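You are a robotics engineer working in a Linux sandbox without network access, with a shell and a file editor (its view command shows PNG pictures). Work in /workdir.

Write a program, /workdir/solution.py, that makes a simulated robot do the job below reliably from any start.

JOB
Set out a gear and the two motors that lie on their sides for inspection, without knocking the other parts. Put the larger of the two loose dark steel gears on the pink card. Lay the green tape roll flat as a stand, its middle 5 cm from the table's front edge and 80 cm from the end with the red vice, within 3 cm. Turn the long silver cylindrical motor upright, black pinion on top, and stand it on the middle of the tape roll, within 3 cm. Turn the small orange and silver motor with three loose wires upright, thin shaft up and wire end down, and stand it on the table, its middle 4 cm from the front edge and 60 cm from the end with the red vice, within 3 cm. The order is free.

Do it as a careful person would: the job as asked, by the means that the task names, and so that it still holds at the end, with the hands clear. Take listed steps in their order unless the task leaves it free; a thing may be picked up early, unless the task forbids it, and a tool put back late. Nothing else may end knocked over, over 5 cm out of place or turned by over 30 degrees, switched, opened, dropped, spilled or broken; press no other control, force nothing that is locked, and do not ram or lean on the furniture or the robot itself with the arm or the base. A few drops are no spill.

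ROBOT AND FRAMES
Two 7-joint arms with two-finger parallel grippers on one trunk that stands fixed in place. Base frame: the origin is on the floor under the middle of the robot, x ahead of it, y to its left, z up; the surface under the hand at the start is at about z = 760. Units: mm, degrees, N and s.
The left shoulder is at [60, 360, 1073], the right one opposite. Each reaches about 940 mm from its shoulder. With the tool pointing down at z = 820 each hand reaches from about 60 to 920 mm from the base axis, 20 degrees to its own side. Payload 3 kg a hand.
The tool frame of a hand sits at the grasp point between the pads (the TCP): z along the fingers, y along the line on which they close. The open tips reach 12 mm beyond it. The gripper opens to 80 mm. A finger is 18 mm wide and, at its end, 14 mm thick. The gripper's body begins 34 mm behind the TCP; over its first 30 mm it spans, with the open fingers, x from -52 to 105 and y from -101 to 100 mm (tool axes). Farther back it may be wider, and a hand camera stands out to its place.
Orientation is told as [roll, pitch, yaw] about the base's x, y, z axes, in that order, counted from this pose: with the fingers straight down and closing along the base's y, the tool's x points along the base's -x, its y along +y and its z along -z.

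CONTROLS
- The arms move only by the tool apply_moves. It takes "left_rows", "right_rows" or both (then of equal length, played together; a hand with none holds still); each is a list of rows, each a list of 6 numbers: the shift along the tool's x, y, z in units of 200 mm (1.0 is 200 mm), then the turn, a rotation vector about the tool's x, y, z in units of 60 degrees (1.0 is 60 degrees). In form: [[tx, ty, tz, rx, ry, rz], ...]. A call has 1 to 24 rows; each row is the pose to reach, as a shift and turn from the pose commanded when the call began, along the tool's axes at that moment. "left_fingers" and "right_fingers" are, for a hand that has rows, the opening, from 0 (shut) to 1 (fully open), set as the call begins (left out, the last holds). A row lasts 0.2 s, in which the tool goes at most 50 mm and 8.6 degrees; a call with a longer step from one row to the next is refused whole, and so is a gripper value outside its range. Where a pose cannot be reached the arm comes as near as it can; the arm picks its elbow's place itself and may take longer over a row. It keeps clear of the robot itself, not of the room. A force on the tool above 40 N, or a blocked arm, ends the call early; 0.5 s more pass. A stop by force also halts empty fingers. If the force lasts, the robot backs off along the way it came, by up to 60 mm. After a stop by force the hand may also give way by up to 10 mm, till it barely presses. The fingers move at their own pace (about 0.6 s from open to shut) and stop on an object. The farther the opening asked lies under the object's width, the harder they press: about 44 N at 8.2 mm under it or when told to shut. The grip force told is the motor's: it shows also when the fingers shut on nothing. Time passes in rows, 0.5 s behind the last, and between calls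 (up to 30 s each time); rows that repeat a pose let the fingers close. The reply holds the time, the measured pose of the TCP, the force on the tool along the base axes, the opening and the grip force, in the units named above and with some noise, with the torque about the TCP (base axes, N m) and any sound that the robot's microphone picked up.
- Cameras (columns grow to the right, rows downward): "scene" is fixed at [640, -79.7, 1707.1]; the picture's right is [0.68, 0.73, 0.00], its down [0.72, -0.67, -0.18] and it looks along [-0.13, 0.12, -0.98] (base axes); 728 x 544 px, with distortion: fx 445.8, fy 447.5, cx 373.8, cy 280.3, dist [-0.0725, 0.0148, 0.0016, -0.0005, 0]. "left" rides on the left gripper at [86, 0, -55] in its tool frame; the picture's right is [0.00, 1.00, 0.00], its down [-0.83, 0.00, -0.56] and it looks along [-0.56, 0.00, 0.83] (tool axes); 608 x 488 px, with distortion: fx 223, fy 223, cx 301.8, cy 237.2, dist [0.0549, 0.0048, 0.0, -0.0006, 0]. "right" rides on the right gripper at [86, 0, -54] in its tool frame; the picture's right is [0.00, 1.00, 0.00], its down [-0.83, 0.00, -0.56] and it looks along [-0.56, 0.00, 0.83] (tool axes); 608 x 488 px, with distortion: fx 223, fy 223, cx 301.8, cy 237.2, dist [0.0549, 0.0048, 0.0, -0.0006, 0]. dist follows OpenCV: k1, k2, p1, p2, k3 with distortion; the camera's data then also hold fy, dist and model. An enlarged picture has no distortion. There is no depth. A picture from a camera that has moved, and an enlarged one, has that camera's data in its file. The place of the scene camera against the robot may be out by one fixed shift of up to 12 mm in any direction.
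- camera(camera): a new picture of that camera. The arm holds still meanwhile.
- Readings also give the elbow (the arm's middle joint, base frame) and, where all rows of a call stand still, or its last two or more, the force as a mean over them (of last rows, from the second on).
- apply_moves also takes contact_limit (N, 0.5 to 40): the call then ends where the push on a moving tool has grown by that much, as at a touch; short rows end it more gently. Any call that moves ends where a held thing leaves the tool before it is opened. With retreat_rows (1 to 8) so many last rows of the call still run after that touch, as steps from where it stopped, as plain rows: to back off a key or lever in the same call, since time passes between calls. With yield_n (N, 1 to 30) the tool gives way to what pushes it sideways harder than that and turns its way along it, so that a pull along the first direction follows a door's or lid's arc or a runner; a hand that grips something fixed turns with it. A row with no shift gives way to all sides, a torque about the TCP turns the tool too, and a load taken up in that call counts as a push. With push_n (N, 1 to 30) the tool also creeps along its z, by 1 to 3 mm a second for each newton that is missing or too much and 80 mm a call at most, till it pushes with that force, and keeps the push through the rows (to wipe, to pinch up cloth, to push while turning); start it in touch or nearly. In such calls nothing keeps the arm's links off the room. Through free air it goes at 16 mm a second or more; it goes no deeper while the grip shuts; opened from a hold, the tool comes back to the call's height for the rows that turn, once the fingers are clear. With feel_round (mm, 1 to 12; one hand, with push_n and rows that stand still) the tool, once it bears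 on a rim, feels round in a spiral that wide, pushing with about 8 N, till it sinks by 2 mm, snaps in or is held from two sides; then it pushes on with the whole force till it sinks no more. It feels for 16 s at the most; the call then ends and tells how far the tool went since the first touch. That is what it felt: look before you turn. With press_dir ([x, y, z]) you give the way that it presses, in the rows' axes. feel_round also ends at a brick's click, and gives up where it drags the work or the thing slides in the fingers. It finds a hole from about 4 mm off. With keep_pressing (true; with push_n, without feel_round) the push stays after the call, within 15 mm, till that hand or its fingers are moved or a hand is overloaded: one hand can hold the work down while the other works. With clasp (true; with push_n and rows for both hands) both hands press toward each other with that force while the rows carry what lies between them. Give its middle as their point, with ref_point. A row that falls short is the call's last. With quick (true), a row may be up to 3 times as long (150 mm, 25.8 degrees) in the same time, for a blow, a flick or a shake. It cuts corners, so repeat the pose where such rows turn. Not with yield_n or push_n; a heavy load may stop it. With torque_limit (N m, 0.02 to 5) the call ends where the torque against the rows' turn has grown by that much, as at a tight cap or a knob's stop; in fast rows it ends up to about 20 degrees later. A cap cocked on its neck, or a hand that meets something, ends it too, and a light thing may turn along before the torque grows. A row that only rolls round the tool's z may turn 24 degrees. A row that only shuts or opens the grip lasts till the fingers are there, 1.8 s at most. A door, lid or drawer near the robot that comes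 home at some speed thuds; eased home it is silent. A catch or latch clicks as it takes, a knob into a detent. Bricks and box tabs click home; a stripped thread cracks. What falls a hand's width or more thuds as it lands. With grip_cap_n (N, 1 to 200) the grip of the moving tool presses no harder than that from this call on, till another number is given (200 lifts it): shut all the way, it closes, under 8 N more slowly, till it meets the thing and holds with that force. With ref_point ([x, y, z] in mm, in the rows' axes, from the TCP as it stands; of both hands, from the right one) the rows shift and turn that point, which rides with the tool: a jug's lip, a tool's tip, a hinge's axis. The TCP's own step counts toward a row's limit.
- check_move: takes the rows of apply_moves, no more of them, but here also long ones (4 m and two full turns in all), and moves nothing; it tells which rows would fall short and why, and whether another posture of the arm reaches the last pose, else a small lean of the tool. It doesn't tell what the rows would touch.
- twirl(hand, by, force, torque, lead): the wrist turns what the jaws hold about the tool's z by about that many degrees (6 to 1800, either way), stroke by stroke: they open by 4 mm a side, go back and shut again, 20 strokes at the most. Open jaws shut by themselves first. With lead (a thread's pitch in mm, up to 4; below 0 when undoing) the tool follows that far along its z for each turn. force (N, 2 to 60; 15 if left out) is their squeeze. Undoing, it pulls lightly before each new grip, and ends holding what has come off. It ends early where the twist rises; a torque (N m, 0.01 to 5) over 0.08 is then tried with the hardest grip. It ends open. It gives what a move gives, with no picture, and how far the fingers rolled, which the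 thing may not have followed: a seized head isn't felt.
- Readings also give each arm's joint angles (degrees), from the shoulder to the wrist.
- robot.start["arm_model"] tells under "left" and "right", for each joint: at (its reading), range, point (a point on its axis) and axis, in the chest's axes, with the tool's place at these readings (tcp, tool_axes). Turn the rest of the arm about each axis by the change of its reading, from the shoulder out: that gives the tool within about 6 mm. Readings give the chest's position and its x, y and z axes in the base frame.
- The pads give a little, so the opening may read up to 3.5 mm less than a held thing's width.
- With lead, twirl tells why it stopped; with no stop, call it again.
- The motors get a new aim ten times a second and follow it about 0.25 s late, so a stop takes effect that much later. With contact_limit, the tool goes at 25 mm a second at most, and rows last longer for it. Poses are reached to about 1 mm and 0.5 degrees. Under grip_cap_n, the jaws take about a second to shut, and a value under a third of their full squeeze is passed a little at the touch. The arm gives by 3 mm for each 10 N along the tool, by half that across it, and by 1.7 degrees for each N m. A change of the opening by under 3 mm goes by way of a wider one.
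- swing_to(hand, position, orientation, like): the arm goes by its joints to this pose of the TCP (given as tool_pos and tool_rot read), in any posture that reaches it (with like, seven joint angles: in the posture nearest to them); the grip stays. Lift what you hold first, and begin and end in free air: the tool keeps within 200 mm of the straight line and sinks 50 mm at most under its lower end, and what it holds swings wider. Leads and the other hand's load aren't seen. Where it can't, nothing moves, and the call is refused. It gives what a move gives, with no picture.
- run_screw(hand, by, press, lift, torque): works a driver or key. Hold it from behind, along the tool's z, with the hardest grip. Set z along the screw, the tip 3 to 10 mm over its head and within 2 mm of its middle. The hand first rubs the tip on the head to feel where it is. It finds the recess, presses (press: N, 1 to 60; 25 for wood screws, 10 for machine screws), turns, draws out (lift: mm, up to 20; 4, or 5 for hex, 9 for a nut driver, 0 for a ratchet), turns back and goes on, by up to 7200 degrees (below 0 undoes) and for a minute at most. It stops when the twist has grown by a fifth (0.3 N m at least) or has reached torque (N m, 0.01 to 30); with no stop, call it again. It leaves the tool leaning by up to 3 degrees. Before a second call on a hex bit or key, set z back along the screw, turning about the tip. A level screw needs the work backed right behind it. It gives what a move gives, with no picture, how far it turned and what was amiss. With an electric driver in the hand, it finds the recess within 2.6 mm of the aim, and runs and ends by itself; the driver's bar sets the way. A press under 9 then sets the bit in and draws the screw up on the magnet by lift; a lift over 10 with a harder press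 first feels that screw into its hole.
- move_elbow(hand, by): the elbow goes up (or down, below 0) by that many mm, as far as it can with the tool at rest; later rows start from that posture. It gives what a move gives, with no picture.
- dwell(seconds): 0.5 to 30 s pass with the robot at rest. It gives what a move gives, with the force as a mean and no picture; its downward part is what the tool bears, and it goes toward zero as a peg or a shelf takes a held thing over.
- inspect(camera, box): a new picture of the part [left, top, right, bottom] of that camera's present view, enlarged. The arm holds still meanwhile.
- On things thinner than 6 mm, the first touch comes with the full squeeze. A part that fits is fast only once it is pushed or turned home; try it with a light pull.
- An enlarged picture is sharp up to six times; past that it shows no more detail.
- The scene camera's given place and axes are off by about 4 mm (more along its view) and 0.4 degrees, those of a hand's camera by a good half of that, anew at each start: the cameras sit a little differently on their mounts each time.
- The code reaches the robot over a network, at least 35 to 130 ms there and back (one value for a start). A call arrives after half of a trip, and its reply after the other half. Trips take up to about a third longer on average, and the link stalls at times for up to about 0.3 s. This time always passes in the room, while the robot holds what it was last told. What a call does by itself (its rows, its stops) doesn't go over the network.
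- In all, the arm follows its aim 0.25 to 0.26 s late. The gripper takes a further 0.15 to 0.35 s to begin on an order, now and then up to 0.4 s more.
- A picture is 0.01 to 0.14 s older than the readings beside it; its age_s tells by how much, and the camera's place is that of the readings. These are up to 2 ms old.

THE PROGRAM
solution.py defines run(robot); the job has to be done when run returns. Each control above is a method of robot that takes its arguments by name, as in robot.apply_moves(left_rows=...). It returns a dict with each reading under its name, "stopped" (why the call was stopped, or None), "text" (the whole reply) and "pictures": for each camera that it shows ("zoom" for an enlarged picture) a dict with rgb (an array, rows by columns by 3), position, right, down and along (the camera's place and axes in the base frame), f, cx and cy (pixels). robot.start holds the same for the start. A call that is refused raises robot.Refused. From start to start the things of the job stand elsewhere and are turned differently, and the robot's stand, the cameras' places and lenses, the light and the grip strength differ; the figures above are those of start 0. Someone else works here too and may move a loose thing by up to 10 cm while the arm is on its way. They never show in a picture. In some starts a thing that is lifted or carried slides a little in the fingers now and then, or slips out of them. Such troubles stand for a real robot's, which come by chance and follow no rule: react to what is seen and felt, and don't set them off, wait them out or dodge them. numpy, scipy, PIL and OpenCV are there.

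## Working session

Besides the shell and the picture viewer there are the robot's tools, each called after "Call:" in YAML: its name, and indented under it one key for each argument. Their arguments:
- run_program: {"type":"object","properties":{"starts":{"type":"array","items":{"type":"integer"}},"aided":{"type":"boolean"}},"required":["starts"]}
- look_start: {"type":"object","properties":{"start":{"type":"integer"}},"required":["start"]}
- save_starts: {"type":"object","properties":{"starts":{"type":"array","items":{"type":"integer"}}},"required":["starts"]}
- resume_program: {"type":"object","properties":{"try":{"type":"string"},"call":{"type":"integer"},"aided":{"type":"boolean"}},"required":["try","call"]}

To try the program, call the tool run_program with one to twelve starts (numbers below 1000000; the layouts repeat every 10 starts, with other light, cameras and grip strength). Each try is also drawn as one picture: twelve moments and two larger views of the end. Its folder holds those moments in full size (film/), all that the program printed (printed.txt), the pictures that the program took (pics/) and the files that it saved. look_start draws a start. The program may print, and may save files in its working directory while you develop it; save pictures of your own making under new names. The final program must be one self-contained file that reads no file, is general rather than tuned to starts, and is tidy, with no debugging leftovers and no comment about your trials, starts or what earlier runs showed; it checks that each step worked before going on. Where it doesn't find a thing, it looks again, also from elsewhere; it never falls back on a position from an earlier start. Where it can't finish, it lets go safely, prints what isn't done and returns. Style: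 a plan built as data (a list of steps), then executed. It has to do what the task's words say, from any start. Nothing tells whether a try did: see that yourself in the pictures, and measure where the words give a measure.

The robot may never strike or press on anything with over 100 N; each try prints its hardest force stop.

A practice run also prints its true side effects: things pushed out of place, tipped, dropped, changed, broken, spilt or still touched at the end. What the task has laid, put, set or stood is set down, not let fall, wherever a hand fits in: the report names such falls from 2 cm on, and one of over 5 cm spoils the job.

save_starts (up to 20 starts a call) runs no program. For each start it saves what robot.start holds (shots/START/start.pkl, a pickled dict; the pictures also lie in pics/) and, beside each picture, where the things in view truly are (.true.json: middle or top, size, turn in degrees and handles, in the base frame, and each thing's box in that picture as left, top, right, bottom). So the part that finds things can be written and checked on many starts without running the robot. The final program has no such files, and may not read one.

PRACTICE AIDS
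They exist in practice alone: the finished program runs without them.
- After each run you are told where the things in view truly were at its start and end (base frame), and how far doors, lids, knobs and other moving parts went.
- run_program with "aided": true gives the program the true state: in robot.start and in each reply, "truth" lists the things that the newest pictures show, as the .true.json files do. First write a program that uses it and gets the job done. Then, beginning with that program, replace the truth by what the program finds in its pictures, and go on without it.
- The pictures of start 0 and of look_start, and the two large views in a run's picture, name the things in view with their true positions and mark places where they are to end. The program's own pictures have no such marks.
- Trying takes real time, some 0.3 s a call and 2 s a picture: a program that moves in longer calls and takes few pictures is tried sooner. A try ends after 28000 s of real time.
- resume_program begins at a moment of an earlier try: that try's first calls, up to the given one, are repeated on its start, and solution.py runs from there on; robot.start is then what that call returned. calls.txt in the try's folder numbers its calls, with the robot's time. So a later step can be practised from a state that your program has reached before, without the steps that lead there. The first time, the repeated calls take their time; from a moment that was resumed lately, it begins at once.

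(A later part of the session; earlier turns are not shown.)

```bash
cd /workdir && ls && wc -l prog.py && awk 'length>120{print FILENAME": "FNR": "length}' prog.py && sed -n 1,330p prog.py
```

```text
an.py
base0.py
base1.py
base2.py
collect1.py
cs.py
ds.py
ed.py
lg.sh
main.py
meas.py
mont.py
mv.py
pics
prog.py
prog011.py
prog012.py
replay.py
rp.py
runs
sc.py
sc1.py
shots
solution.py
start0
summ.py
t1.py
t10.py
t11.py
t12.py
t13.py
t2.py
t3.py
t4.py
t5.py
t6.py
t7.py
t8.py
t9.py
tail.py
tw.py
v
vis.py
1091 prog.py
prog.py: 260: 121
prog.py: 370: 128
prog.py: 415: 124
prog.py: 481: 124
prog.py: 520: 123
prog.py: 554: 123
prog.py: 592: 126
prog.py: 685: 129
prog.py: 689: 123
prog.py: 798: 121
prog.py: 912: 123
prog.py: 962: 121
"""Sets out a gear, a roll of tape and two motors for inspection.

Every step of PLAN runs the same loop: find the thing by fitting its outline to close views, see whether it is where
it belongs, and if not, plan one transfer round the other things, carry it out low over the table and look again.
Units are mm and degrees, in the robot's base frame.
"""
from contextlib import suppress
from dataclasses import dataclass
from itertools import chain, product

import cv2
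import numpy as np
from scipy.spatial.transform import Rotation


@dataclass(frozen=True)
class Step:
    text: str
    thing: str
    place: object     # 'card', 'tape', 'open', or the distances from the front edge and from the end with the vice
    margin: float     # how near to its place the thing has to be; for 'open', how far from other things


PLAN = [
    Step('put the large gear on the pink card', 'gear', 'card', 13),
    Step('lay the tape roll as a stand', 'tape', (50, 800), 16),
    Step('take the long motor out from among the other parts', 'long', 'open', 72),
    Step('stand the small motor on the table', 'small', (40, 600), 16),
    Step('stand the long motor on the tape roll', 'long', 'tape', 8),
]

TRIES, ROUNDS = 10, 4
TABLE = 760.0
OVER_PARTS, OVER_VICE = TABLE + 155, TABLE + 235    # heights at which an empty hand travels
LIFT = 12                     # how high a thing is carried
OFF_THE_EDGE = 8              # places by the table's edge are aimed at this much farther in
WIDE_OPEN = 80.0
PAD_BEYOND_TCP = 3.0
FULL_STRETCH = 730            # from an arm's shoulder to its wrist
CELL = 3.0                    # of the map of what stands on the table
CRAMPED = 8.0                 # cost of a grip from which a motor is first moved into the open
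LIKELY, SURE = 0.36, 0.42     # scores of a fit
TIPS = (-0.5, -0.25, 0, 0.25, 0.5)    # tangents of the leans that a fit tries out
UP = np.array([0.0, 0.0, 1.0])
RNG = np.random.default_rng(0)


class Trouble(Exception):
    """Something went wrong that another try may mend."""


class OutOfReach(Trouble):
    """An arm did not get to a pose from its present posture."""


class Missing(Trouble):
    """Something cannot be found or reached."""


# ---------------------------------------------------------------- seeing

@dataclass(frozen=True)
class Shape:
    """A solid of revolution. Places along its axis count from the middle of its body."""
    name: str
    ends: tuple       # where it stands when upright, and its top
    drums: tuple      # (radius, from, to); the first one is the body
    rims: tuple       # (radius, place) of circles that show as edges
    paint: tuple      # (colour, radius, place, weight) of rings with a known colour
    marks: tuple      # (colour, radius, place) of rings that have a colour somewhere
    rests: tuple      # (height of the middle, elevation of the axis) in which it may rest
    grain: float      # size of the finest detail to match
    sure: float = 0.46     # score from which close views are believed
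    steady: bool = True    # whether it can stand on the bare table

    @property
    def radius(self):
        return self.drums[0][0]


SHAPES = {
    'gear': Shape('large gear', ends=(-4, 12), drums=((25.5, -4, 3), (9, 4, 12)),
                  rims=((26, -4), (9, 12), (3.7, 12)),
                  paint=(('rough', 24, 3, 1), ('dark', 1.5, 12, 0.5), ('bare', 35, 0, 2)),
                  marks=(), rests=((4, 90),), grain=0.9),
    'tape': Shape('tape roll', ends=(-9.5, 9.5), drums=((31, -9.5, 9.5),),
                  rims=((31, -9.5), (31, 9.5), (20, 9.5), (17.5, 9.5)),
                  paint=(('green', 28, 9.5, 1), ('green', 23, 9.5, 1)),
                  marks=(), rests=((9.5, 90),), grain=0.5, sure=0.38),
    'long': Shape('long motor', ends=(-25.6, 41), drums=((18.5, -25.6, 27.5), (3.5, 32, 41)),
                  rims=((18.4, -25.6), (18.3, 27.6), (3.3, 41), (6.5, 30), (5, -29)),
                  paint=(('steel', 18.5, -21, 1), ('steel', 18.5, -8, 1), ('steel', 18.5, 26, 0.5),
                         ('steel', 13, 28, 1), ('dark', 1.5, 38, 1)),
                  marks=(('brass', 12, -29),), rests=((18.5, 0), (30, 90), (45, 90)), grain=0.5, steady=False),
    'small': Shape('small motor', ends=(-21, 27.3), drums=((14, -15, 9), (1.6, 14, 27)),
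                   rims=((13, -17.7), (14, -13), (14, -3.7), (14, -1.5), (14, 8.2), (10, 13.5), (1.6, 27)),
                   paint=(('orange', 14, -15.5, 1), ('orange', 13, 10, 1), ('orange', 4, 14, 0.5),
                          ('plain', 14, -8, 0.5), ('plain', 14, 3, 0.5)),
                   marks=(('red', 21, -16),), rests=((14.5, 0), (21, 90)), grain=0.5, sure=0.41),
}

# Colours as log(red / green) + i log(blue / green), relative to the table top.
HUES = {'green': -0.50 - 0.32j, 'steel': -0.09 + 0.12j, 'pink': 0.11 + 0.11j,
        'orange': 0.42 - 0.37j, 'red': 0.80 + 0.15j, 'brass': 0.16 - 0.55j}


def unit(v):
    return v / np.maximum(np.linalg.norm(v, axis=-1, keepdims=True), 1e-9)


def direction(azimuth, elevation=0.0):
    a, e = np.radians(azimuth), np.radians(elevation)
    return np.array([np.cos(a) * np.cos(e), np.sin(a) * np.cos(e), np.sin(e)])


def bearing(v):
    return np.degrees(np.arctan2(v[1], v[0]))


def wrap(angle):
    return (angle + 180) % 360 - 180


def apart(a, b):
    return np.linalg.norm(a[..., :2] - b[..., :2], axis=-1)


def blur(image, sigma):
    return cv2.GaussianBlur(image, (0, 0), max(sigma, 0.7))


def disc(radius):
    size = 2 * max(1, int(round(radius))) + 1
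    return cv2.getStructuringElement(cv2.MORPH_ELLIPSE, (size, size))


class View:
    """One picture with its camera, in colours that are relative to the table top."""

    def __init__(self, picture, focus, tint=None, shift=0.0):
        self.picture = picture
        self.origin = np.array(picture['position'], float) + shift
        self.axes = np.array([picture[k] for k in ('right', 'down', 'along')], float)
        self.scale = picture['f'] / max((focus - self.origin) @ self.axes[2], 50.0)
        light = np.log(picture['rgb'].astype(np.float32) + 8)
        tone = np.dstack([light[..., 0] - light[..., 1], light[..., 2] - light[..., 1], light.mean(2)])
        self.tint = np.median(tone[::4, ::4], (0, 1)) if tint is None else tint
        self.tone = tone - np.float32(self.tint)
        self.maps = {}

    def project(self, points):
        x, y, depth = np.moveaxis((points - self.origin) @ self.axes.T, -1, 0)
        depth = np.maximum(depth, 1.0)
        x, y, p = x / depth, y / depth, self.picture
        k1, k2 = p.get('dist', (0, 0))[:2]
        r2 = np.minimum(x * x + y * y, 4.0)
        gain = 1 + (k1 + k2 * r2) * r2
        return p['f'] * x * gain + p['cx'], p.get('fy', p['f']) * y * gain + p['cy']

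    def read(self, image, points, outside=0):
        u, v = self.project(points)
        return cv2.remap(image, np.float32(u), np.float32(v), cv2.INTER_LINEAR, borderValue=outside)

    def colour(self, name):
        """How much each pixel has one of the HUES, or is 'plain' (no hue), 'dark', 'rough' or 'bare'."""
        if name not in self.maps:
            tone = blur(self.tone, 0.25 * self.scale)
            hue, light = tone[..., 0] + 1j * tone[..., 1] + 1e-6, tone[..., 2]
            if name in HUES:
                off = np.log(hue / HUES[name])
                self.maps[name] = np.float32(np.exp(-(off.real / 0.8) ** 4 - (off.imag / 0.4) ** 4))
            else:
                plain = np.exp(-(abs(hue) / 0.25) ** 4)
                dark = np.clip(-2 * light - 0.8, 0, 1)
                rough = np.clip(3 * cv2.morphologyEx(light, cv2.MORPH_GRADIENT, disc(2 * self.scale)) - 0.6, 0, 1)
                self.maps.update(plain=plain, wood=np.exp(-(abs(hue) / 0.06) ** 4), dark=plain * dark, rough=rough,
                                 bare=plain * (1 - dark) * (1 - rough))
        return self.maps[name]

    def edges(self, grain, faint):
        """Edges of that fineness as (cos, sin) of twice their normal's angle, about 1 long on any clear edge."""
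        if (grain, faint) not in self.maps:
            sigma = max(grain * self.scale, 0.7)
            smooth = blur(self.tone * np.float32([4, 4, 1]), sigma)
            gx, gy = (cv2.Sobel(smooth, -1, i, 1 - i, scale=sigma / 8) for i in (1, 0))
            xx, yy, xy = (gx * gx).sum(2), (gy * gy).sum(2), (gx * gy).sum(2)
            peak = cv2.dilate(xx + yy, disc(1.5 * sigma)) + faint ** 2
            self.maps[grain, faint] = np.dstack([(xx - yy) / peak, 2 * xy / peak])
        return self.maps[grain, faint]

    def edge_match(self, points, steps, grain, faint=0.08):
        """How well the picture has an edge through each point along its step, and how long that step looks."""
        du, dv = np.subtract(self.project(points + 0.1 * steps), self.project(points))
        square = du * du + dv * dv + 1e-12
        field = self.read(self.edges(grain, faint), points)
        return (field[..., 0] * (dv * dv - du * du) - field[..., 1] * 2 * du * dv) / square, np.sqrt(square)

    def outline_match(self, points, steps, grain, seen=1.0):
        match, length = self.edge_match(points, steps, grain)
        return (match * length * seen).sum(1) / ((length * seen).sum(1) + 1e-9)


@dataclass
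class Pose:
    centre: np.ndarray
    axis: np.ndarray
    score: float = 0.0

    @property
    def azimuth(self):
        return bearing(self.axis)

    @property
    def elevation(self):
        return np.degrees(np.arcsin(np.clip(self.axis[2], -1, 1)))

    @property
    def standing(self):
        return bool(self.elevation > 60)


def by_score(pose):
    return -pose.score


def ring(radius, place, count):
    turn = (np.arange(count) + 0.5) * 2 * np.pi / count
    return np.c_[radius * np.cos(turn), radius * np.sin(turn), np.full(count, place)]


def in_sight(shape, points, eye):
    """Which points the shape's own body does not hide from the eye, all in the shape's frame."""
    radius, low, high = shape.drums[0]
    x, y, z = np.moveaxis(points, -1, 0)
    dx, dy, dz = np.moveaxis(eye[:, None] - points, -1, 0) + 1e-6
    a, b = dx * dx + dy * dy, x * dx + y * dy
    root = np.sqrt(np.maximum(b * b - a * (x * x + y * y - (radius - 0.1) ** 2), 0))
    t1, t2 = (low + 0.1 - z) / dz, (high - 0.1 - z) / dz
    enter = np.maximum(np.maximum((-b - root) / a, np.minimum(t1, t2)), 0)
    return enter >= np.minimum((root - b) / a, np.maximum(t1, t2))


def likeness(shape, view, centres, axes, grain):
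    """How well each pose of the shape explains the view, from 0 to 1."""
    sight = view.origin - centres
    side = unit(np.cross(axes, sight))
    frames = np.stack([np.cross(side, axes), side, axes], 1)
    eye = np.einsum('nij,nj->ni', frames, sight)
    points, steps = [], []
    for radius, place in shape.rims:
        count = int(8 + 0.7 * radius)
        circle = ring(radius, place, count)
        points.append(np.broadcast_to(circle, (len(eye), count, 3)))
        steps.append(np.cross(UP, circle) * 2 * np.pi / count)
    for radius, low, high in shape.drums:
        count = int(2 + (high - low) / 7)
        cos = np.minimum(radius / eye[:, :1], 1)
        places = low + (np.arange(count) + 0.5) * (high - low) / count
        for sign in (1, -1):
            points.append(np.stack(np.broadcast_arrays(radius * cos, sign * radius * np.sqrt(1 - cos ** 2), places), -1))
            steps.append(np.tile(UP * (high - low) / count, (count, 1)))
    points = np.concatenate(points, 1)
    outline = view.outline_match(centres[:, None] + points @ frames, np.vstack(steps) @ frames, grain,
                                 in_sight(shape, points, eye))
    found = expected = 1e-9
    for colour, radius, place, weight in shape.paint:
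        circle = ring(radius, place, 10)
        facing = unit(eye)[:, :1] ** 2 if radius == shape.drums[0][0] else 1
        seen = weight * facing * in_sight(shape, circle, eye)
        found = found + (seen * view.read(view.colour(colour), centres[:, None] + circle @ frames)).sum(1)
        expected = expected + seen.sum(1)
    for colour, radius, place in shape.marks:
        circle = ring(radius, place, 30)
        seen = 6 * in_sight(shape, circle, eye)
        near = cv2.dilate(view.colour(colour), disc(2 * grain * view.scale))
        found = found + (seen * view.read(near, centres[:, None] + circle @ frames)).max(1)
        expected = expected + seen.max(1)
    return (0.3 + 0.7 * outline) * np.tanh(2.5 * (found / expected) ** 1.5)


def fit(shape, views, centres, axes, normal=None, tries=8):
    """Refines the best of the given poses, freely or only in the plane with this normal. The best comes first."""
    turns = np.eye(3) if normal is None else np.outer(normal, normal)
    shifts = np.eye(3) if normal is None else np.eye(3) - turns

    def rate(c, a, grain):
        return np.mean([likeness(shape, view, c, a, grain) for view in views], 0)

    scores = np.concatenate([rate(centres[i:i + 1000], axes[i:i + 1000], 2.0) for i in range(0, len(centres), 1000)])
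    picked = []
    while len(picked) < tries and scores.max() > -1:
        best = scores.argmax()
        picked.append(best)
        scores[(np.linalg.norm(centres - centres[best], axis=1) < 9) & (axes @ axes[best] > 0.85)] = -1
    centres, axes, rows = centres[picked], axes[picked], np.arange(len(picked))
    for spread in np.geomspace(2.0, 0.12, 14):
        jitter = RNG.normal(0, spread, (2, len(rows), 40, 3))
        jitter[:, :, 0] = 0
        c = centres[:, None] + jitter[0] @ shifts
        a = unit(axes[:, None] + np.cross(jitter[1] @ turns, axes[:, None]) / 25)
        grain = max(shape.grain, 2.0 if spread > 1.2 else 1.0 if spread > 0.5 else 0)
        scores = rate(c.reshape(-1, 3), a.reshape(-1, 3), grain).reshape(len(rows), -1)
        centres, axes = c[rows, scores.argmax(1)], a[rows, scores.argmax(1)]
    return sorted(map(Pose, centres, axes, scores.max(1)), key=by_score)


def resting_poses(shape, spots):
    """Centres and axes of all the ways in which the shape may rest on these spots of the table."""
    centres, axes = [], []
    for height, elevation in shape.rests:
        for azimuth in range(0, 360, 360 if elevation == 90 else 15):
            centres.append(np.c_[spots, np.full(len(spots), TABLE + height)])
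            axes.append(np.tile(direction(azimuth, elevation), (len(spots), 1)))
    return np.vstack(centres), np.vstack(axes)


def grid(low, high, step, height=0.0):
    x, y = np.meshgrid(np.arange(low[0], high[0], step), np.arange(low[1], high[1], step), indexing='ij')
    return np.dstack([x, y, np.full(x.shape, TABLE + height)])


def locate(shape, views, low, high, count=150):
    """Poses of the shape between two corners on the table, tried where its colour is thickest."""
    cells = grid(low, high, 2.0, shape.rests[0][0] + 8)
    amount = np.mean([view.read(view.colour(shape.paint[0][0]), cells) for view in views], 0)
    amount = (blur(amount, 7) - 0.7 * blur(amount, 20))[::2, ::2].ravel()
    count *= 25 if len(shape.rests) == 1 else 1
    spots = cells[::2, ::2, :2].reshape(-1, 2)[np.argsort(-amount)[:count]]
    return fit(shape, views, *resting_poses(shape, spots), UP)
```

```bash
cd /workdir && cat ed.py tail.py lg.sh; ls -d */ | head -50; ls tries 2>/dev/null | tail -20
```

```text
class Ed:
    def __init__(s,f='prog.py'): s.f=f; s.t=open(f).read()
    def __call__(s,a,b):
        assert s.t.count(a)==1,(s.t.count(a),a)
        s.t=s.t.replace(a,b)
    def save(s):
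        compile(s.t,s.f,'exec'); open(s.f,'w').write(s.t)
        open('solution.py','w').write(open('prog.py').read()+open('tail.py').read())


# ==== DEV TAIL
import pickle as _pk, time as _time, traceback as _tb
_run=run; _log=[]; _T=[0.0]
np.set_printoptions(precision=1,suppress=True,linewidth=250)
def L(*a): _log.append('%6.1f #%d '%(_T[0],len(_rec))+' '.join(map(str,a)))
def _p(p): return '%s az %.0f el %.0f s %.2f'%(p.centre,p.azimuth,p.elevation,p.score) if isinstance(p,Pose) else str(p)
_rec=[]
class _Proxy:
    def __init__(s,r): s.r=r; s.start=r.start; s.Refused=r.Refused; s.keep('start',{},r.start)
    def keep(s,n,k,o):
        o=dict(o)
        if 'pictures' in o: o['pictures']={c:dict(p,rgb=cv2.imencode('.png',p['rgb'],[cv2.IMWRITE_PNG_COMPRESSION,1])[1]) for c,p in o['pictures'].items()}
        _rec.append((n,k,o)); _T[0]=o.get('time_s',_T[0])
    def __getattr__(s,n):
        def f(**k):
            try: o=getattr(s.r,n)(**k)
            except s.Refused as e: _rec.append((n,k,{'refused':str(e)})); L('REFUSED',n,e); raise
            s.keep(n,k,o)
            if n=='check_move' and 'short' in o['text']: L('CHECK',o['text'][:170])
            if n=='swing_to': L('  swing',o[k['hand']+'_joint angles'],o['stopped'])
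            return o
        return f
def _wrap(owner,name,fmt):
    g=globals(); f=getattr(owner,name) if owner else g[name]
    def w(*a,**k):
        try: r=f(*a,**k)
        except Trouble as e:
            if name in('advance','move'): L('TROUBLE',name,str(e)[:100],fmt(None,*a,**k))
            raise
        L(fmt(r,*a,**k)); return r
    if owner: setattr(owner,name,staticmethod(w) if isinstance(owner.__dict__[name],staticmethod) else w)
    else: g[name]=w
_wrap(None,'measure',lambda r,sh,v,n,**k:'MEASURE %s %s from %s'%(sh.name,_p(r),n))
_wrap(None,'locate',lambda r,sh,v,*a:'  locate %s %d %s'%(sh.name,len(v),_p(r[0])))
_wrap(None,'fit',lambda r,sh,v,c,*a,**k:('PRE %s %s'%(_p(r[0]),r[0].centre-c[0]) if len(c)==1 else '  fit '+_p(r[0])))
_wrap(None,'camera_error',lambda r,*a:'CAL %s %.2f'%r)
_wrap(None,'find_table',lambda r,*a:'TABLE %s'%(r and (r.corner,round(float(bearing(r.inward)),2)),))
_wrap(None,'find_card',lambda r,*a:'CARD %s'%(r,))
_wrap(Job,'in_hand',lambda r,sh,v,arm,e:'INHAND %s expected %s'%(_p(r),_p(e)))
_wrap(Job,'advance',lambda r,s,st:'STEP %s %s -> %s'%(st.thing,st.place,r))
_wrap(Planner,'way',lambda r,s,g,p:'WAY %s cost %.1f w %.0f grip %s via %s place %s room %.0f'%(g.arm.name,g.cost,g.width,g.hand.round(),r[1].round(),p.round(),s.room(s.pose.centre)))
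_wrap(Arm,'move',lambda r,s,h,*a,**k:'  move %s %s %s gap %s %s'%(s.name,s.pose,np.round(s.joints).astype(int),s.gap,'touch' if r else ''))
_wrap(Arm,'lower',lambda r,s,z:'LOWER %s to %.1f at %s gap %s'%(r,z,s.pose,s.gap))
_wrap(Arm,'fingers',lambda r,s,o:'  fingers %.0f gap %s'%(o,s.gap))
_exec=Job.execute
def _ex(s,p):
    try: _exec(s,p)
    except Exception: L('CRASH',_tb.format_exc()); raise
Job.execute=_ex
def run(robot):
    t=_time.process_time()
    try: _run(_Proxy(robot))
    except Exception: L('CRASH',_tb.format_exc()); print('CRASH')
    L('END cpu %.0f'%(_time.process_time()-t))
    open('log.txt','w').write('\n'.join(_log)+'\n'); _pk.dump(_rec,open('rec.pkl','wb'))
#!/bin/bash
# brief log
grep -v "^ *[0-9.]* #[0-9]*   " runs/$1/log.txt | grep -v "CAL\|CARD\|-> True" | sed 's/; the commanded.*measured o//; s/  */ /g' | cut -c1-${2:-170}
pics/
runs/
shots/
start0/
v/
```

```bash
cd /workdir && sed -n 330,720p prog.py
```

```text
def measure(shape, views, near, reach=45):
    """The pose of the shape from several close views. One that leans on something has to fit clearly better."""
    resting = locate(shape, views, near - reach, near + reach)
    centres, axes = [], []
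    for pose in resting:
        across, upward = Rotation.align_vectors([pose.axis], [UP])[0].apply(np.eye(3)[:2])
        for a, b, pivot, lift in product(TIPS, TIPS, (0, shape.drums[0][2]), (-3, 3, 9)):
            axes.append(unit(pose.axis + a * across + b * upward))
            centres.append(pose.centre + pivot * (pose.axis - axes[-1]) + lift * UP)
    leaning = fit(shape, views, np.array(centres), np.array(axes))[0]
    leaning.score -= 0.05
    return min(leaning, resting[0], key=by_score)


# Corners along the outline of an open finger's pad, in tool axes from the point between the pads.
PAD_OUTLINE = np.array([(9, 39.5, 6.5), (9, 49.5, 6.5), (9, 49.5, -8.8), (9, 48.3, -8.8),
                        (-9, 48.6, -8.7), (-9, 40.3, -8.7), (-9, 40.3, 6)])


def camera_error(view, point, frame):
    """How far a hand's camera sits from its given place, in tool axes, judged by where it sees the open pads."""
    sides = np.diff(PAD_OUTLINE, axis=0)
    points = np.vstack([PAD_OUTLINE[:-1] + t * sides for t in np.linspace(0.15, 0.85, 6)])
    points, steps = (np.vstack([v, v * [1, -1, 1]]) for v in (points, np.tile(sides, (6, 1))))
    lattice = np.mgrid[-7:8, -7:8, -7:8].reshape(3, -1).T
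    error = np.zeros(3)
    for step, grain in ((1.5, 1.0), (0.2, 0.3)):
        errors = error + step * lattice
        scores = view.outline_match(point + (points - errors[:, None]) @ frame.T, steps @ frame.T, grain)
        error = errors[scores.argmax()]
    return error, scores.max()


def find_card(views, low, high):
    """The middle of the pink card, or None."""
    cells = grid(low, high, 2.0)
    pink = np.uint8(np.max([view.read(view.colour('pink'), cells) for view in views], 0) > 0.5)
    pink = cv2.morphologyEx(cv2.morphologyEx(pink, cv2.MORPH_CLOSE, disc(2)), cv2.MORPH_OPEN, disc(2))
    patches = cv2.findContours(cv2.morphologyEx(pink, cv2.MORPH_CLOSE, disc(16)), cv2.RETR_EXTERNAL, cv2.CHAIN_APPROX_SIMPLE)[0]
    patch = max(patches, key=cv2.contourArea, default=None)
    if patch is None or cv2.contourArea(patch) < 1000:
        return None
    return cells[0, 0] + 2.0 * np.r_[cv2.minAreaRect(patch)[0][::-1], 0]


@dataclass
class Table:
    corner: np.ndarray    # where the front edge meets the end with the vice
    inward: np.ndarray
    along: np.ndarray
    vice: np.ndarray

    def spot(self, from_front, from_end):
        return self.corner + from_front * self.inward + from_end * self.along

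    def depth(self, points):
        return (points - self.corner) @ self.inward

    def ahead(self, depth, y=0.0):
        """The point so far in from the front edge, and so far to the robot's left."""
        point = np.array([0.0, y, TABLE])
        return point + (depth - self.depth(point)) * self.inward

    @property
    def area(self):
        """Two corners of the part that the arms can work on."""
        return self.ahead(-10, -560), self.ahead(440, 560)


def best_line(views, starts, runs):
    """Of the lines on the table top from each start along its run, the one that the views agree is an edge."""
    points = starts[:, None] + np.linspace(0, 1, 50)[:, None] * runs[:, None]
    match = sum(view.edge_match(points, unit(runs)[:, None], 2.5, 0.025)[0] for view in views)
    seen = sum(view.read(np.ones_like(view.tone[..., 0]), points) for view in views)
    scores = (match / np.maximum(seen, 2)).mean(1)
    return scores.argmax() if scores.max() > 0.25 else None


def find_table(views):
    """The table's front edge and its end with the red vice, from wide views of the hands. None if not seen."""
    cells = grid((200, -1100), (1000, 1100), 5.0, 20)
    red = blur(sum(view.read(view.colour('red'), cells) for view in views), 6)
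    vice = cells.reshape(-1, 3)[red.argmax()]
    lines = [((x, 0, TABLE), direction(90 + turn)) for x in np.arange(280, 650, 1.5) for turn in np.arange(-10, 10.1, 0.25)]
    middles, ways = np.array(lines).transpose(1, 0, 2)
    front = best_line(views, middles - 400 * ways, 800 * ways)
    if front is None or red.max() < 0.8:
        return None
    inward, along = np.cross(ways[front], UP), -np.sign(vice[1]) * ways[front]
    corners = middles[front] + ((vice - middles[front]) @ along - np.arange(250))[:, None] * along
    nearest = sorted(views, key=lambda view: np.linalg.norm(view.origin - vice))[:2]
    end = best_line(nearest, corners + 130 * inward, np.tile(200 * inward, (len(corners), 1)))
    return None if end is None else Table(corners[end], inward, along, vice)


def clutter(views, cells):
    """Cells that no view shows as bare table or card, leaving out what is as thin as a wire."""
    bare = np.max([view.read(np.maximum(view.colour('wood') * view.colour('bare'), view.colour('pink')), cells)
                   for view in views], 0)
    return cv2.morphologyEx(np.uint8(bare < 0.3), cv2.MORPH_OPEN, disc(2))


# ---------------------------------------------------------------- arms and cameras
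# A hand's pose is [x, y, z, roll, pitch, yaw] of the point between the middles of its pads.

def hand_pose(point, pitch, yaw):
    return np.array([*point, 0.0, pitch, wrap(yaw)])


def frame_of(hand):
    return Rotation.from_euler('xyz', hand[3:], degrees=True).as_matrix() * [-1, 1, -1]


def backed(hand, by):
    return np.r_[hand[:3] - by * frame_of(hand)[:, 2], hand[3:]]


def at_height(hand, z):
    return np.r_[hand[:2], z, hand[3:]]


def carried(pose, before, after):
    """Where a held thing is once the hand has gone from one pose to another."""
    turn = frame_of(after) @ frame_of(before).T
    return Pose(after[:3] + turn @ (pose.centre - before[:3]), turn @ pose.axis)


class Camera:
    def __init__(self, robot, name, arm=None):
        self.robot, self.name, self.arm = robot, name, arm
        self.first = View(robot.start['pictures'][name], TABLE * UP)
        self.first_mount = self.mount()
        self.tint, self.error = None, np.zeros(3)

    def mount(self):
        return (self.arm.pose[:3], frame_of(self.arm.pose)) if self.arm else (np.zeros(3), np.eye(3))

    def wide(self, focus):
        picture = self.robot.camera(camera=self.name)['pictures'][self.name]
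        return View(picture, focus, self.tint, self.mount()[1] @ self.error)

    def zoom(self, focus, radius):
        (point, frame), (first_point, first_frame) = self.mount(), self.first_mount
        seen = first_point + first_frame @ (frame.T @ (focus - point) - self.error)
        height, width = self.first.tone.shape[:2]
        depth = max((seen - self.first.origin) @ self.first.axes[2], 1.0)
        half = np.clip(radius * self.first.picture['f'] / depth, height / 12, height / 2)
        u, v = np.clip(self.first.project(seen), half, [width - half, height - half])
        box = [int(u - half), int(v - half), int(u + half), int(v + half)]
        return View(self.robot.inspect(camera=self.name, box=box)['pictures']['zoom'], focus, self.tint, frame @ self.error)


class Arm:
    def __init__(self, robot, name, side):
        self.robot, self.name, self.side = robot, name, side
        self.shoulder = np.array([60.0, 360.0 * side, 1073.0])
        self.easy_posture = list(robot.start[name + '_joint angles'])
        self.rest = hand_pose((600, 480 * side, 1080), 25, 0)
        self.shut = False
        self.note(robot.start)
        self.aim = self.pose
        self.camera = Camera(robot, name, self)

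    def note(self, reply):
        self.pose = backed(np.r_[reply[self.name + '_tool_pos'], reply[self.name + '_tool_rot']], -PAD_BEYOND_TCP)
        self.gap = reply[self.name + '_finger_gap']
        self.joints = reply[self.name + '_joint angles']
        self.twist = max(abs(self.joints[2]), abs(self.joints[4]))

    def stretch(self, hand):
        """The distance from the shoulder to the wrist."""
        pointing = frame_of(hand)[:, 2]
        span = hand[:3] - 210 * pointing - self.shoulder
        return np.hypot(span @ pointing, np.linalg.norm(np.cross(span, pointing)) - 88)

    def strain(self, hand):
        """How awkward a pose is for this arm. A hand that points far outward is turned aside, or its wrist flips."""
        stretch = self.stretch(hand)
        twist = wrap(hand[5] - bearing(hand[:3] - self.shoulder))
        if stretch > FULL_STRETCH or abs(twist) > 115 or abs(hand[4]) > 53:
            return np.inf
        twist = (twist - 68 * self.side) / 20 if hand[4] < -38 else twist / 70
        return twist ** 2 + (max(stretch - 660, 0) / 35) ** 2 + (max(400 - stretch, 0) / 60) ** 2

    def rows(self, hands):
        frame, start = frame_of(self.aim), backed(self.aim, PAD_BEYOND_TCP)
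        return {self.name + '_rows': [
            np.r_[frame.T @ (backed(hand, PAD_BEYOND_TCP) - start)[:3] / 200,
                  Rotation.from_matrix(frame.T @ frame_of(hand)).as_rotvec(degrees=True) / 60].tolist() for hand in hands]}

    def can_follow(self, hands):
        legs = zip([self.aim] + hands, hands)
        hands = [a + (b - a) * t for a, b in legs for t in np.linspace(0, 1, 24 // len(hands) + 1)[1:]]
        return 'fall short' not in self.robot.check_move(**self.rows(hands))['text']

    def move(self, hand, pace=30.0, opening=None, limit=None):
        """Goes straight to a pose at so many mm a row. With a force limit, tells whether a touch ended the move."""
        way = hand - self.aim
        count = int(max(2, np.ceil(np.linalg.norm(way[:3]) / pace), np.ceil(np.linalg.norm(way[3:]) / 5.5)))
        if count > 24:
            return self.move(self.aim + way / 2, pace, opening, limit) or self.move(hand, pace, opening, limit)
        shares = np.arange(1, count + 1) / count
        orders = self.rows([self.aim + way * t for t in (shares if limit else shares ** 2 * (3 - 2 * shares))])
        if limit:
            orders['contact_limit'] = limit
        if opening is not None:
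            orders[self.name + '_fingers'] = opening / WIDE_OPEN
        reply = self.robot.apply_moves(**orders)
        self.note(reply)
        if reply['stopped'] and "row's line" in reply['stopped']:
            self.aim = self.aim + way * np.clip((self.pose - self.aim)[:3] @ way[:3] / (way[:3] @ way[:3] + 1e-9), 0, 1)
            return True
        miss = max(np.linalg.norm((self.pose - hand)[:3]), np.linalg.norm(wrap(self.pose - hand)[3:]))
        self.aim = self.pose if reply['stopped'] or miss > 3.5 or 'out of reach' in reply['text'] else hand
        if reply['stopped']:
            raise Trouble(reply['stopped'])
        if miss > 8:
            raise OutOfReach(f'the {self.name} hand fell short')
        return False

    def fingers(self, opening):
        self.shut = opening == 0
        reply = self.robot.apply_moves(**{self.name + '_rows': [[0] * 6] * 4, self.name + '_fingers': opening / WIDE_OPEN})
        self.note(reply)
        if reply['stopped']:
            self.aim = self.pose

    def way_over(self, hand):
        """The poses by which the empty hand gets somewhere above all that stands on the table."""
        level = np.clip(max(self.aim[2], hand[2]), OVER_PARTS, OVER_VICE)
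        return [at_height(self.aim, max(self.aim[2], level)), at_height(hand, max(hand[2], level)), hand]

    def travel(self, hand, opening=WIDE_OPEN):
        for stop in self.way_over(hand):
            if np.abs(stop - self.aim).max() > 2:
                self.move(stop, opening=opening)

    def park(self):
        """Takes the hand out of the way, and unwinds an arm that has become twisted."""
        if np.abs(self.aim - self.rest).max() > 10:
            with suppress(OutOfReach):
                self.travel(self.rest)
        if self.pose[2] > OVER_PARTS - 15 and (self.twist > 30 or apart(self.pose, self.rest) > 20):
            reply = self.robot.swing_to(hand=self.name, position=backed(self.rest, PAD_BEYOND_TCP)[:3].tolist(),
                                        orientation=self.rest[3:].tolist(), like=self.easy_posture)
            self.note(reply)
            self.aim = self.pose if reply['stopped'] else self.rest

    def lower(self, z):
        return self.move(at_height(self.aim, max(z, TABLE + 10.5)), pace=1.2, limit=2)

    def let_go(self):
        self.fingers(min(self.gap + 22, WIDE_OPEN))
        self.move(backed(self.aim, 45), pace=12)


# ---------------------------------------------------------------- planning one transfer

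def hand_points(opening):
    """Points on the side of a hand that faces the table, in tool axes: fingers, body, camera and wrist."""
    fingers = [(x, side * (opening / 2 + y), z) for side in (1, -1) for x in (-8, 8) for y, z in ((1, 6), (14, 6), (26, -26))]
    body = [(x, y, -37) for x in (-20, 20) for y in range(-100, 101, 20)]
    others = [(x, y, z) for x, z in ((-51, -47), (95, -51), (108, -70), (-43, -100)) for y in (-16, 0, 16)]
    return np.array(fingers + body + others)


@dataclass
class Grip:
    cost: float
    arm: Arm
    hand: np.ndarray
    width: float

    @property
    def opening(self):
        return min(self.width + 17, WIDE_OPEN)

    @property
    def ready(self):
        return backed(self.hand, 45)

    @property
    def above(self):
        return at_height(self.ready, max(self.ready[2] + 5, TABLE + 105))


@dataclass
class Option:
    cost: float
    grip: Grip
    place: np.ndarray     # the pose of the hand as it sets the thing down


def lean_in(yaw, pose):
    """The elevation of a thing's axis about the line on which the fingers close; 0 if they hold its ends."""
    ahead = pose.axis @ direction(yaw)
    return np.degrees(np.arctan2(pose.axis[2], ahead)) if np.hypot(ahead, pose.axis[2]) > 0.7 else 0.0


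def placing(hand, pose, centre, yaw, upright):
    """The pose of the hand that brings what it holds to this centre, upright or else level."""
    level = hand[4] + lean_in(hand[5], pose)
    turned = hand_pose(hand[:3], level - 90 if upright else wrap(2 * level) / 2, yaw)
    return np.r_[turned[:3] + centre - carried(pose, hand, turned).centre, turned[3:]]


class Planner:
    """Rates grips, places and ways for one thing by how close they come to everything else."""

    def __init__(self, arms, table, views, shape, pose):
        self.arms, self.table, self.shape, self.pose = arms, table, shape, pose
        self.cells = grid((200, -720), (1100, 720), CELL, 10)
        taken = clutter(views, self.cells) * np.uint8(table.depth(self.cells) > 5)
        along = np.clip((self.cells - pose.centre) @ pose.axis, *shape.ends)
        own = apart(self.cells, pose.centre + along[..., None] * pose.axis) < shape.radius + 14
        _, patches, stats, _ = cv2.connectedComponentsWithStats(taken | own)
        patch = patches[self.index(pose.centre)]
        if stats[patch, cv2.CC_STAT_AREA] < 1.25 * own.sum():
            own = patches == patch
        self.rooms = CELL * cv2.distanceTransform(np.uint8(own | (taken == 0)), cv2.DIST_L2, 5)

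    def index(self, points):
        steps = np.rint((points - self.cells[0, 0])[..., :2] / CELL).astype(int)
        return tuple(np.moveaxis(np.clip(steps, 0, np.array(self.cells.shape[:2]) - 1), -1, 0))

    def room(self, points):
        return self.rooms[self.index(points)]

    def risk(self, points):
        """Grows as points come low and near to other things, whose heights are not known."""
        return 5 * (np.exp(-self.room(points) / 10) * np.clip(1 - (points[..., 2] - TABLE) / 90, 0, 1)).sum(-1)

    def effort(self, arm, hand, opening):
        points = hand[:3] + hand_points(opening) @ frame_of(hand).T
        if np.any((points[:, 2] < TABLE + 2) & (self.table.depth(points) > -15)):
            return np.inf
        return arm.strain(hand) + self.risk(points)

    def grips(self, pose, upright):
        """Ways to take the thing, the best first: for setting it down upright, or else level."""
        shape, point = self.shape, pose.centre.copy()
        point[2] = max(point[2], TABLE + (12 if pose.standing else 17))
        if pose.standing and upright:
            ways = [(pitch, yaw, 2 * shape.radius) for pitch in (0, -12, -22) for yaw in range(-120, 121, 15)]
        elif pose.standing:
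            leans = {yaw: lean_in(yaw, pose) for yaw in range(-120, 121, 15)}
            ways = [((45 if lean < 98 else 150) - lean, yaw, 2 * shape.radius) for yaw, lean in leans.items()]
        elif upright:
            ways = [(45, pose.azimuth, 2 * shape.radius)]
        else:
            widths = {0: 2 * shape.radius, 180: 2 * shape.radius}
            if np.ptp(shape.ends) < 55:
                widths.update({90: np.ptp(shape.ends), -90: np.ptp(shape.ends)})
            ways = [(pitch, pose.azimuth + turn, width) for pitch in (-12, -18, -24, -28, -32) for turn, width in widths.items()]
        grips = [Grip(0.0, arm, hand_pose(point, pitch, yaw), width) for arm in self.arms for pitch, yaw, width in ways]
        for grip in grips:
            askew = pose.standing * pose.axis @ frame_of(grip.hand)[:, 1]
            grip.cost = self.effort(grip.arm, grip.hand, grip.opening) + (min(grip.hand[4], 0) / 20) ** 2 + 50 * askew ** 2
        return sorted((grip for grip in grips if np.isfinite(grip.cost)), key=lambda grip: grip.cost)

    def option(self, grip, centre, yaw, upright, extra=0.0):
        place = placing(grip.hand, self.pose, centre, yaw, upright)
        turning = ((place[5] - grip.hand[5]) / 120) ** 2
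        return Option(grip.cost + self.effort(grip.arm, place, grip.opening) + turning + extra, grip, place)

    def standing_options(self, centre):
        """Ways to set the thing upright at this centre."""
        grips = [grip for grip in self.grips(self.pose, True)
                 if (self.shape.steady if self.pose.standing else grip.cost < CRAMPED)]
        return [self.option(grip, centre, yaw, True) for grip in grips[:24] for yaw in range(-120, 121, 10)]

    def staging_options(self, reserved, towards):
        """Ways to move it into the open, where a motor is to lie so that it can be stood up and cannot roll off."""
        upright = self.pose.standing and self.shape.steady
        height = -self.shape.ends[0] if upright else self.shape.rests[0][0]
        spots = grid((200, -450), (1000, 450), 20.0, height).reshape(-1, 3)
        room = np.min([self.room(spots)] + [apart(spots, place) - 45 for place in reserved], 0)
        costs = (np.exp((100 - room) / 12) + ((self.table.depth(spots) - 150) / 40) ** 4
                 + (apart(spots, self.pose.centre) + apart(spots, towards)) / 200)
        grips, options = self.grips(self.pose, upright)[:10], []
        levels = [carried(self.pose, grip.hand, placing(grip.hand, self.pose, towards, 0, False)) for grip in grips]
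        for _ in range(12):
            spot, cost = spots[costs.argmin()], costs.min()
            costs[apart(spots, spot) < 35] = np.inf
            if upright:
                options += [self.option(grip, spot, grip.hand[5], True, cost) for grip in grips]
                continue
            for azimuth in range(-60, 61, 15):
                onward = self.grips(Pose(spot, direction(azimuth)), True)
```

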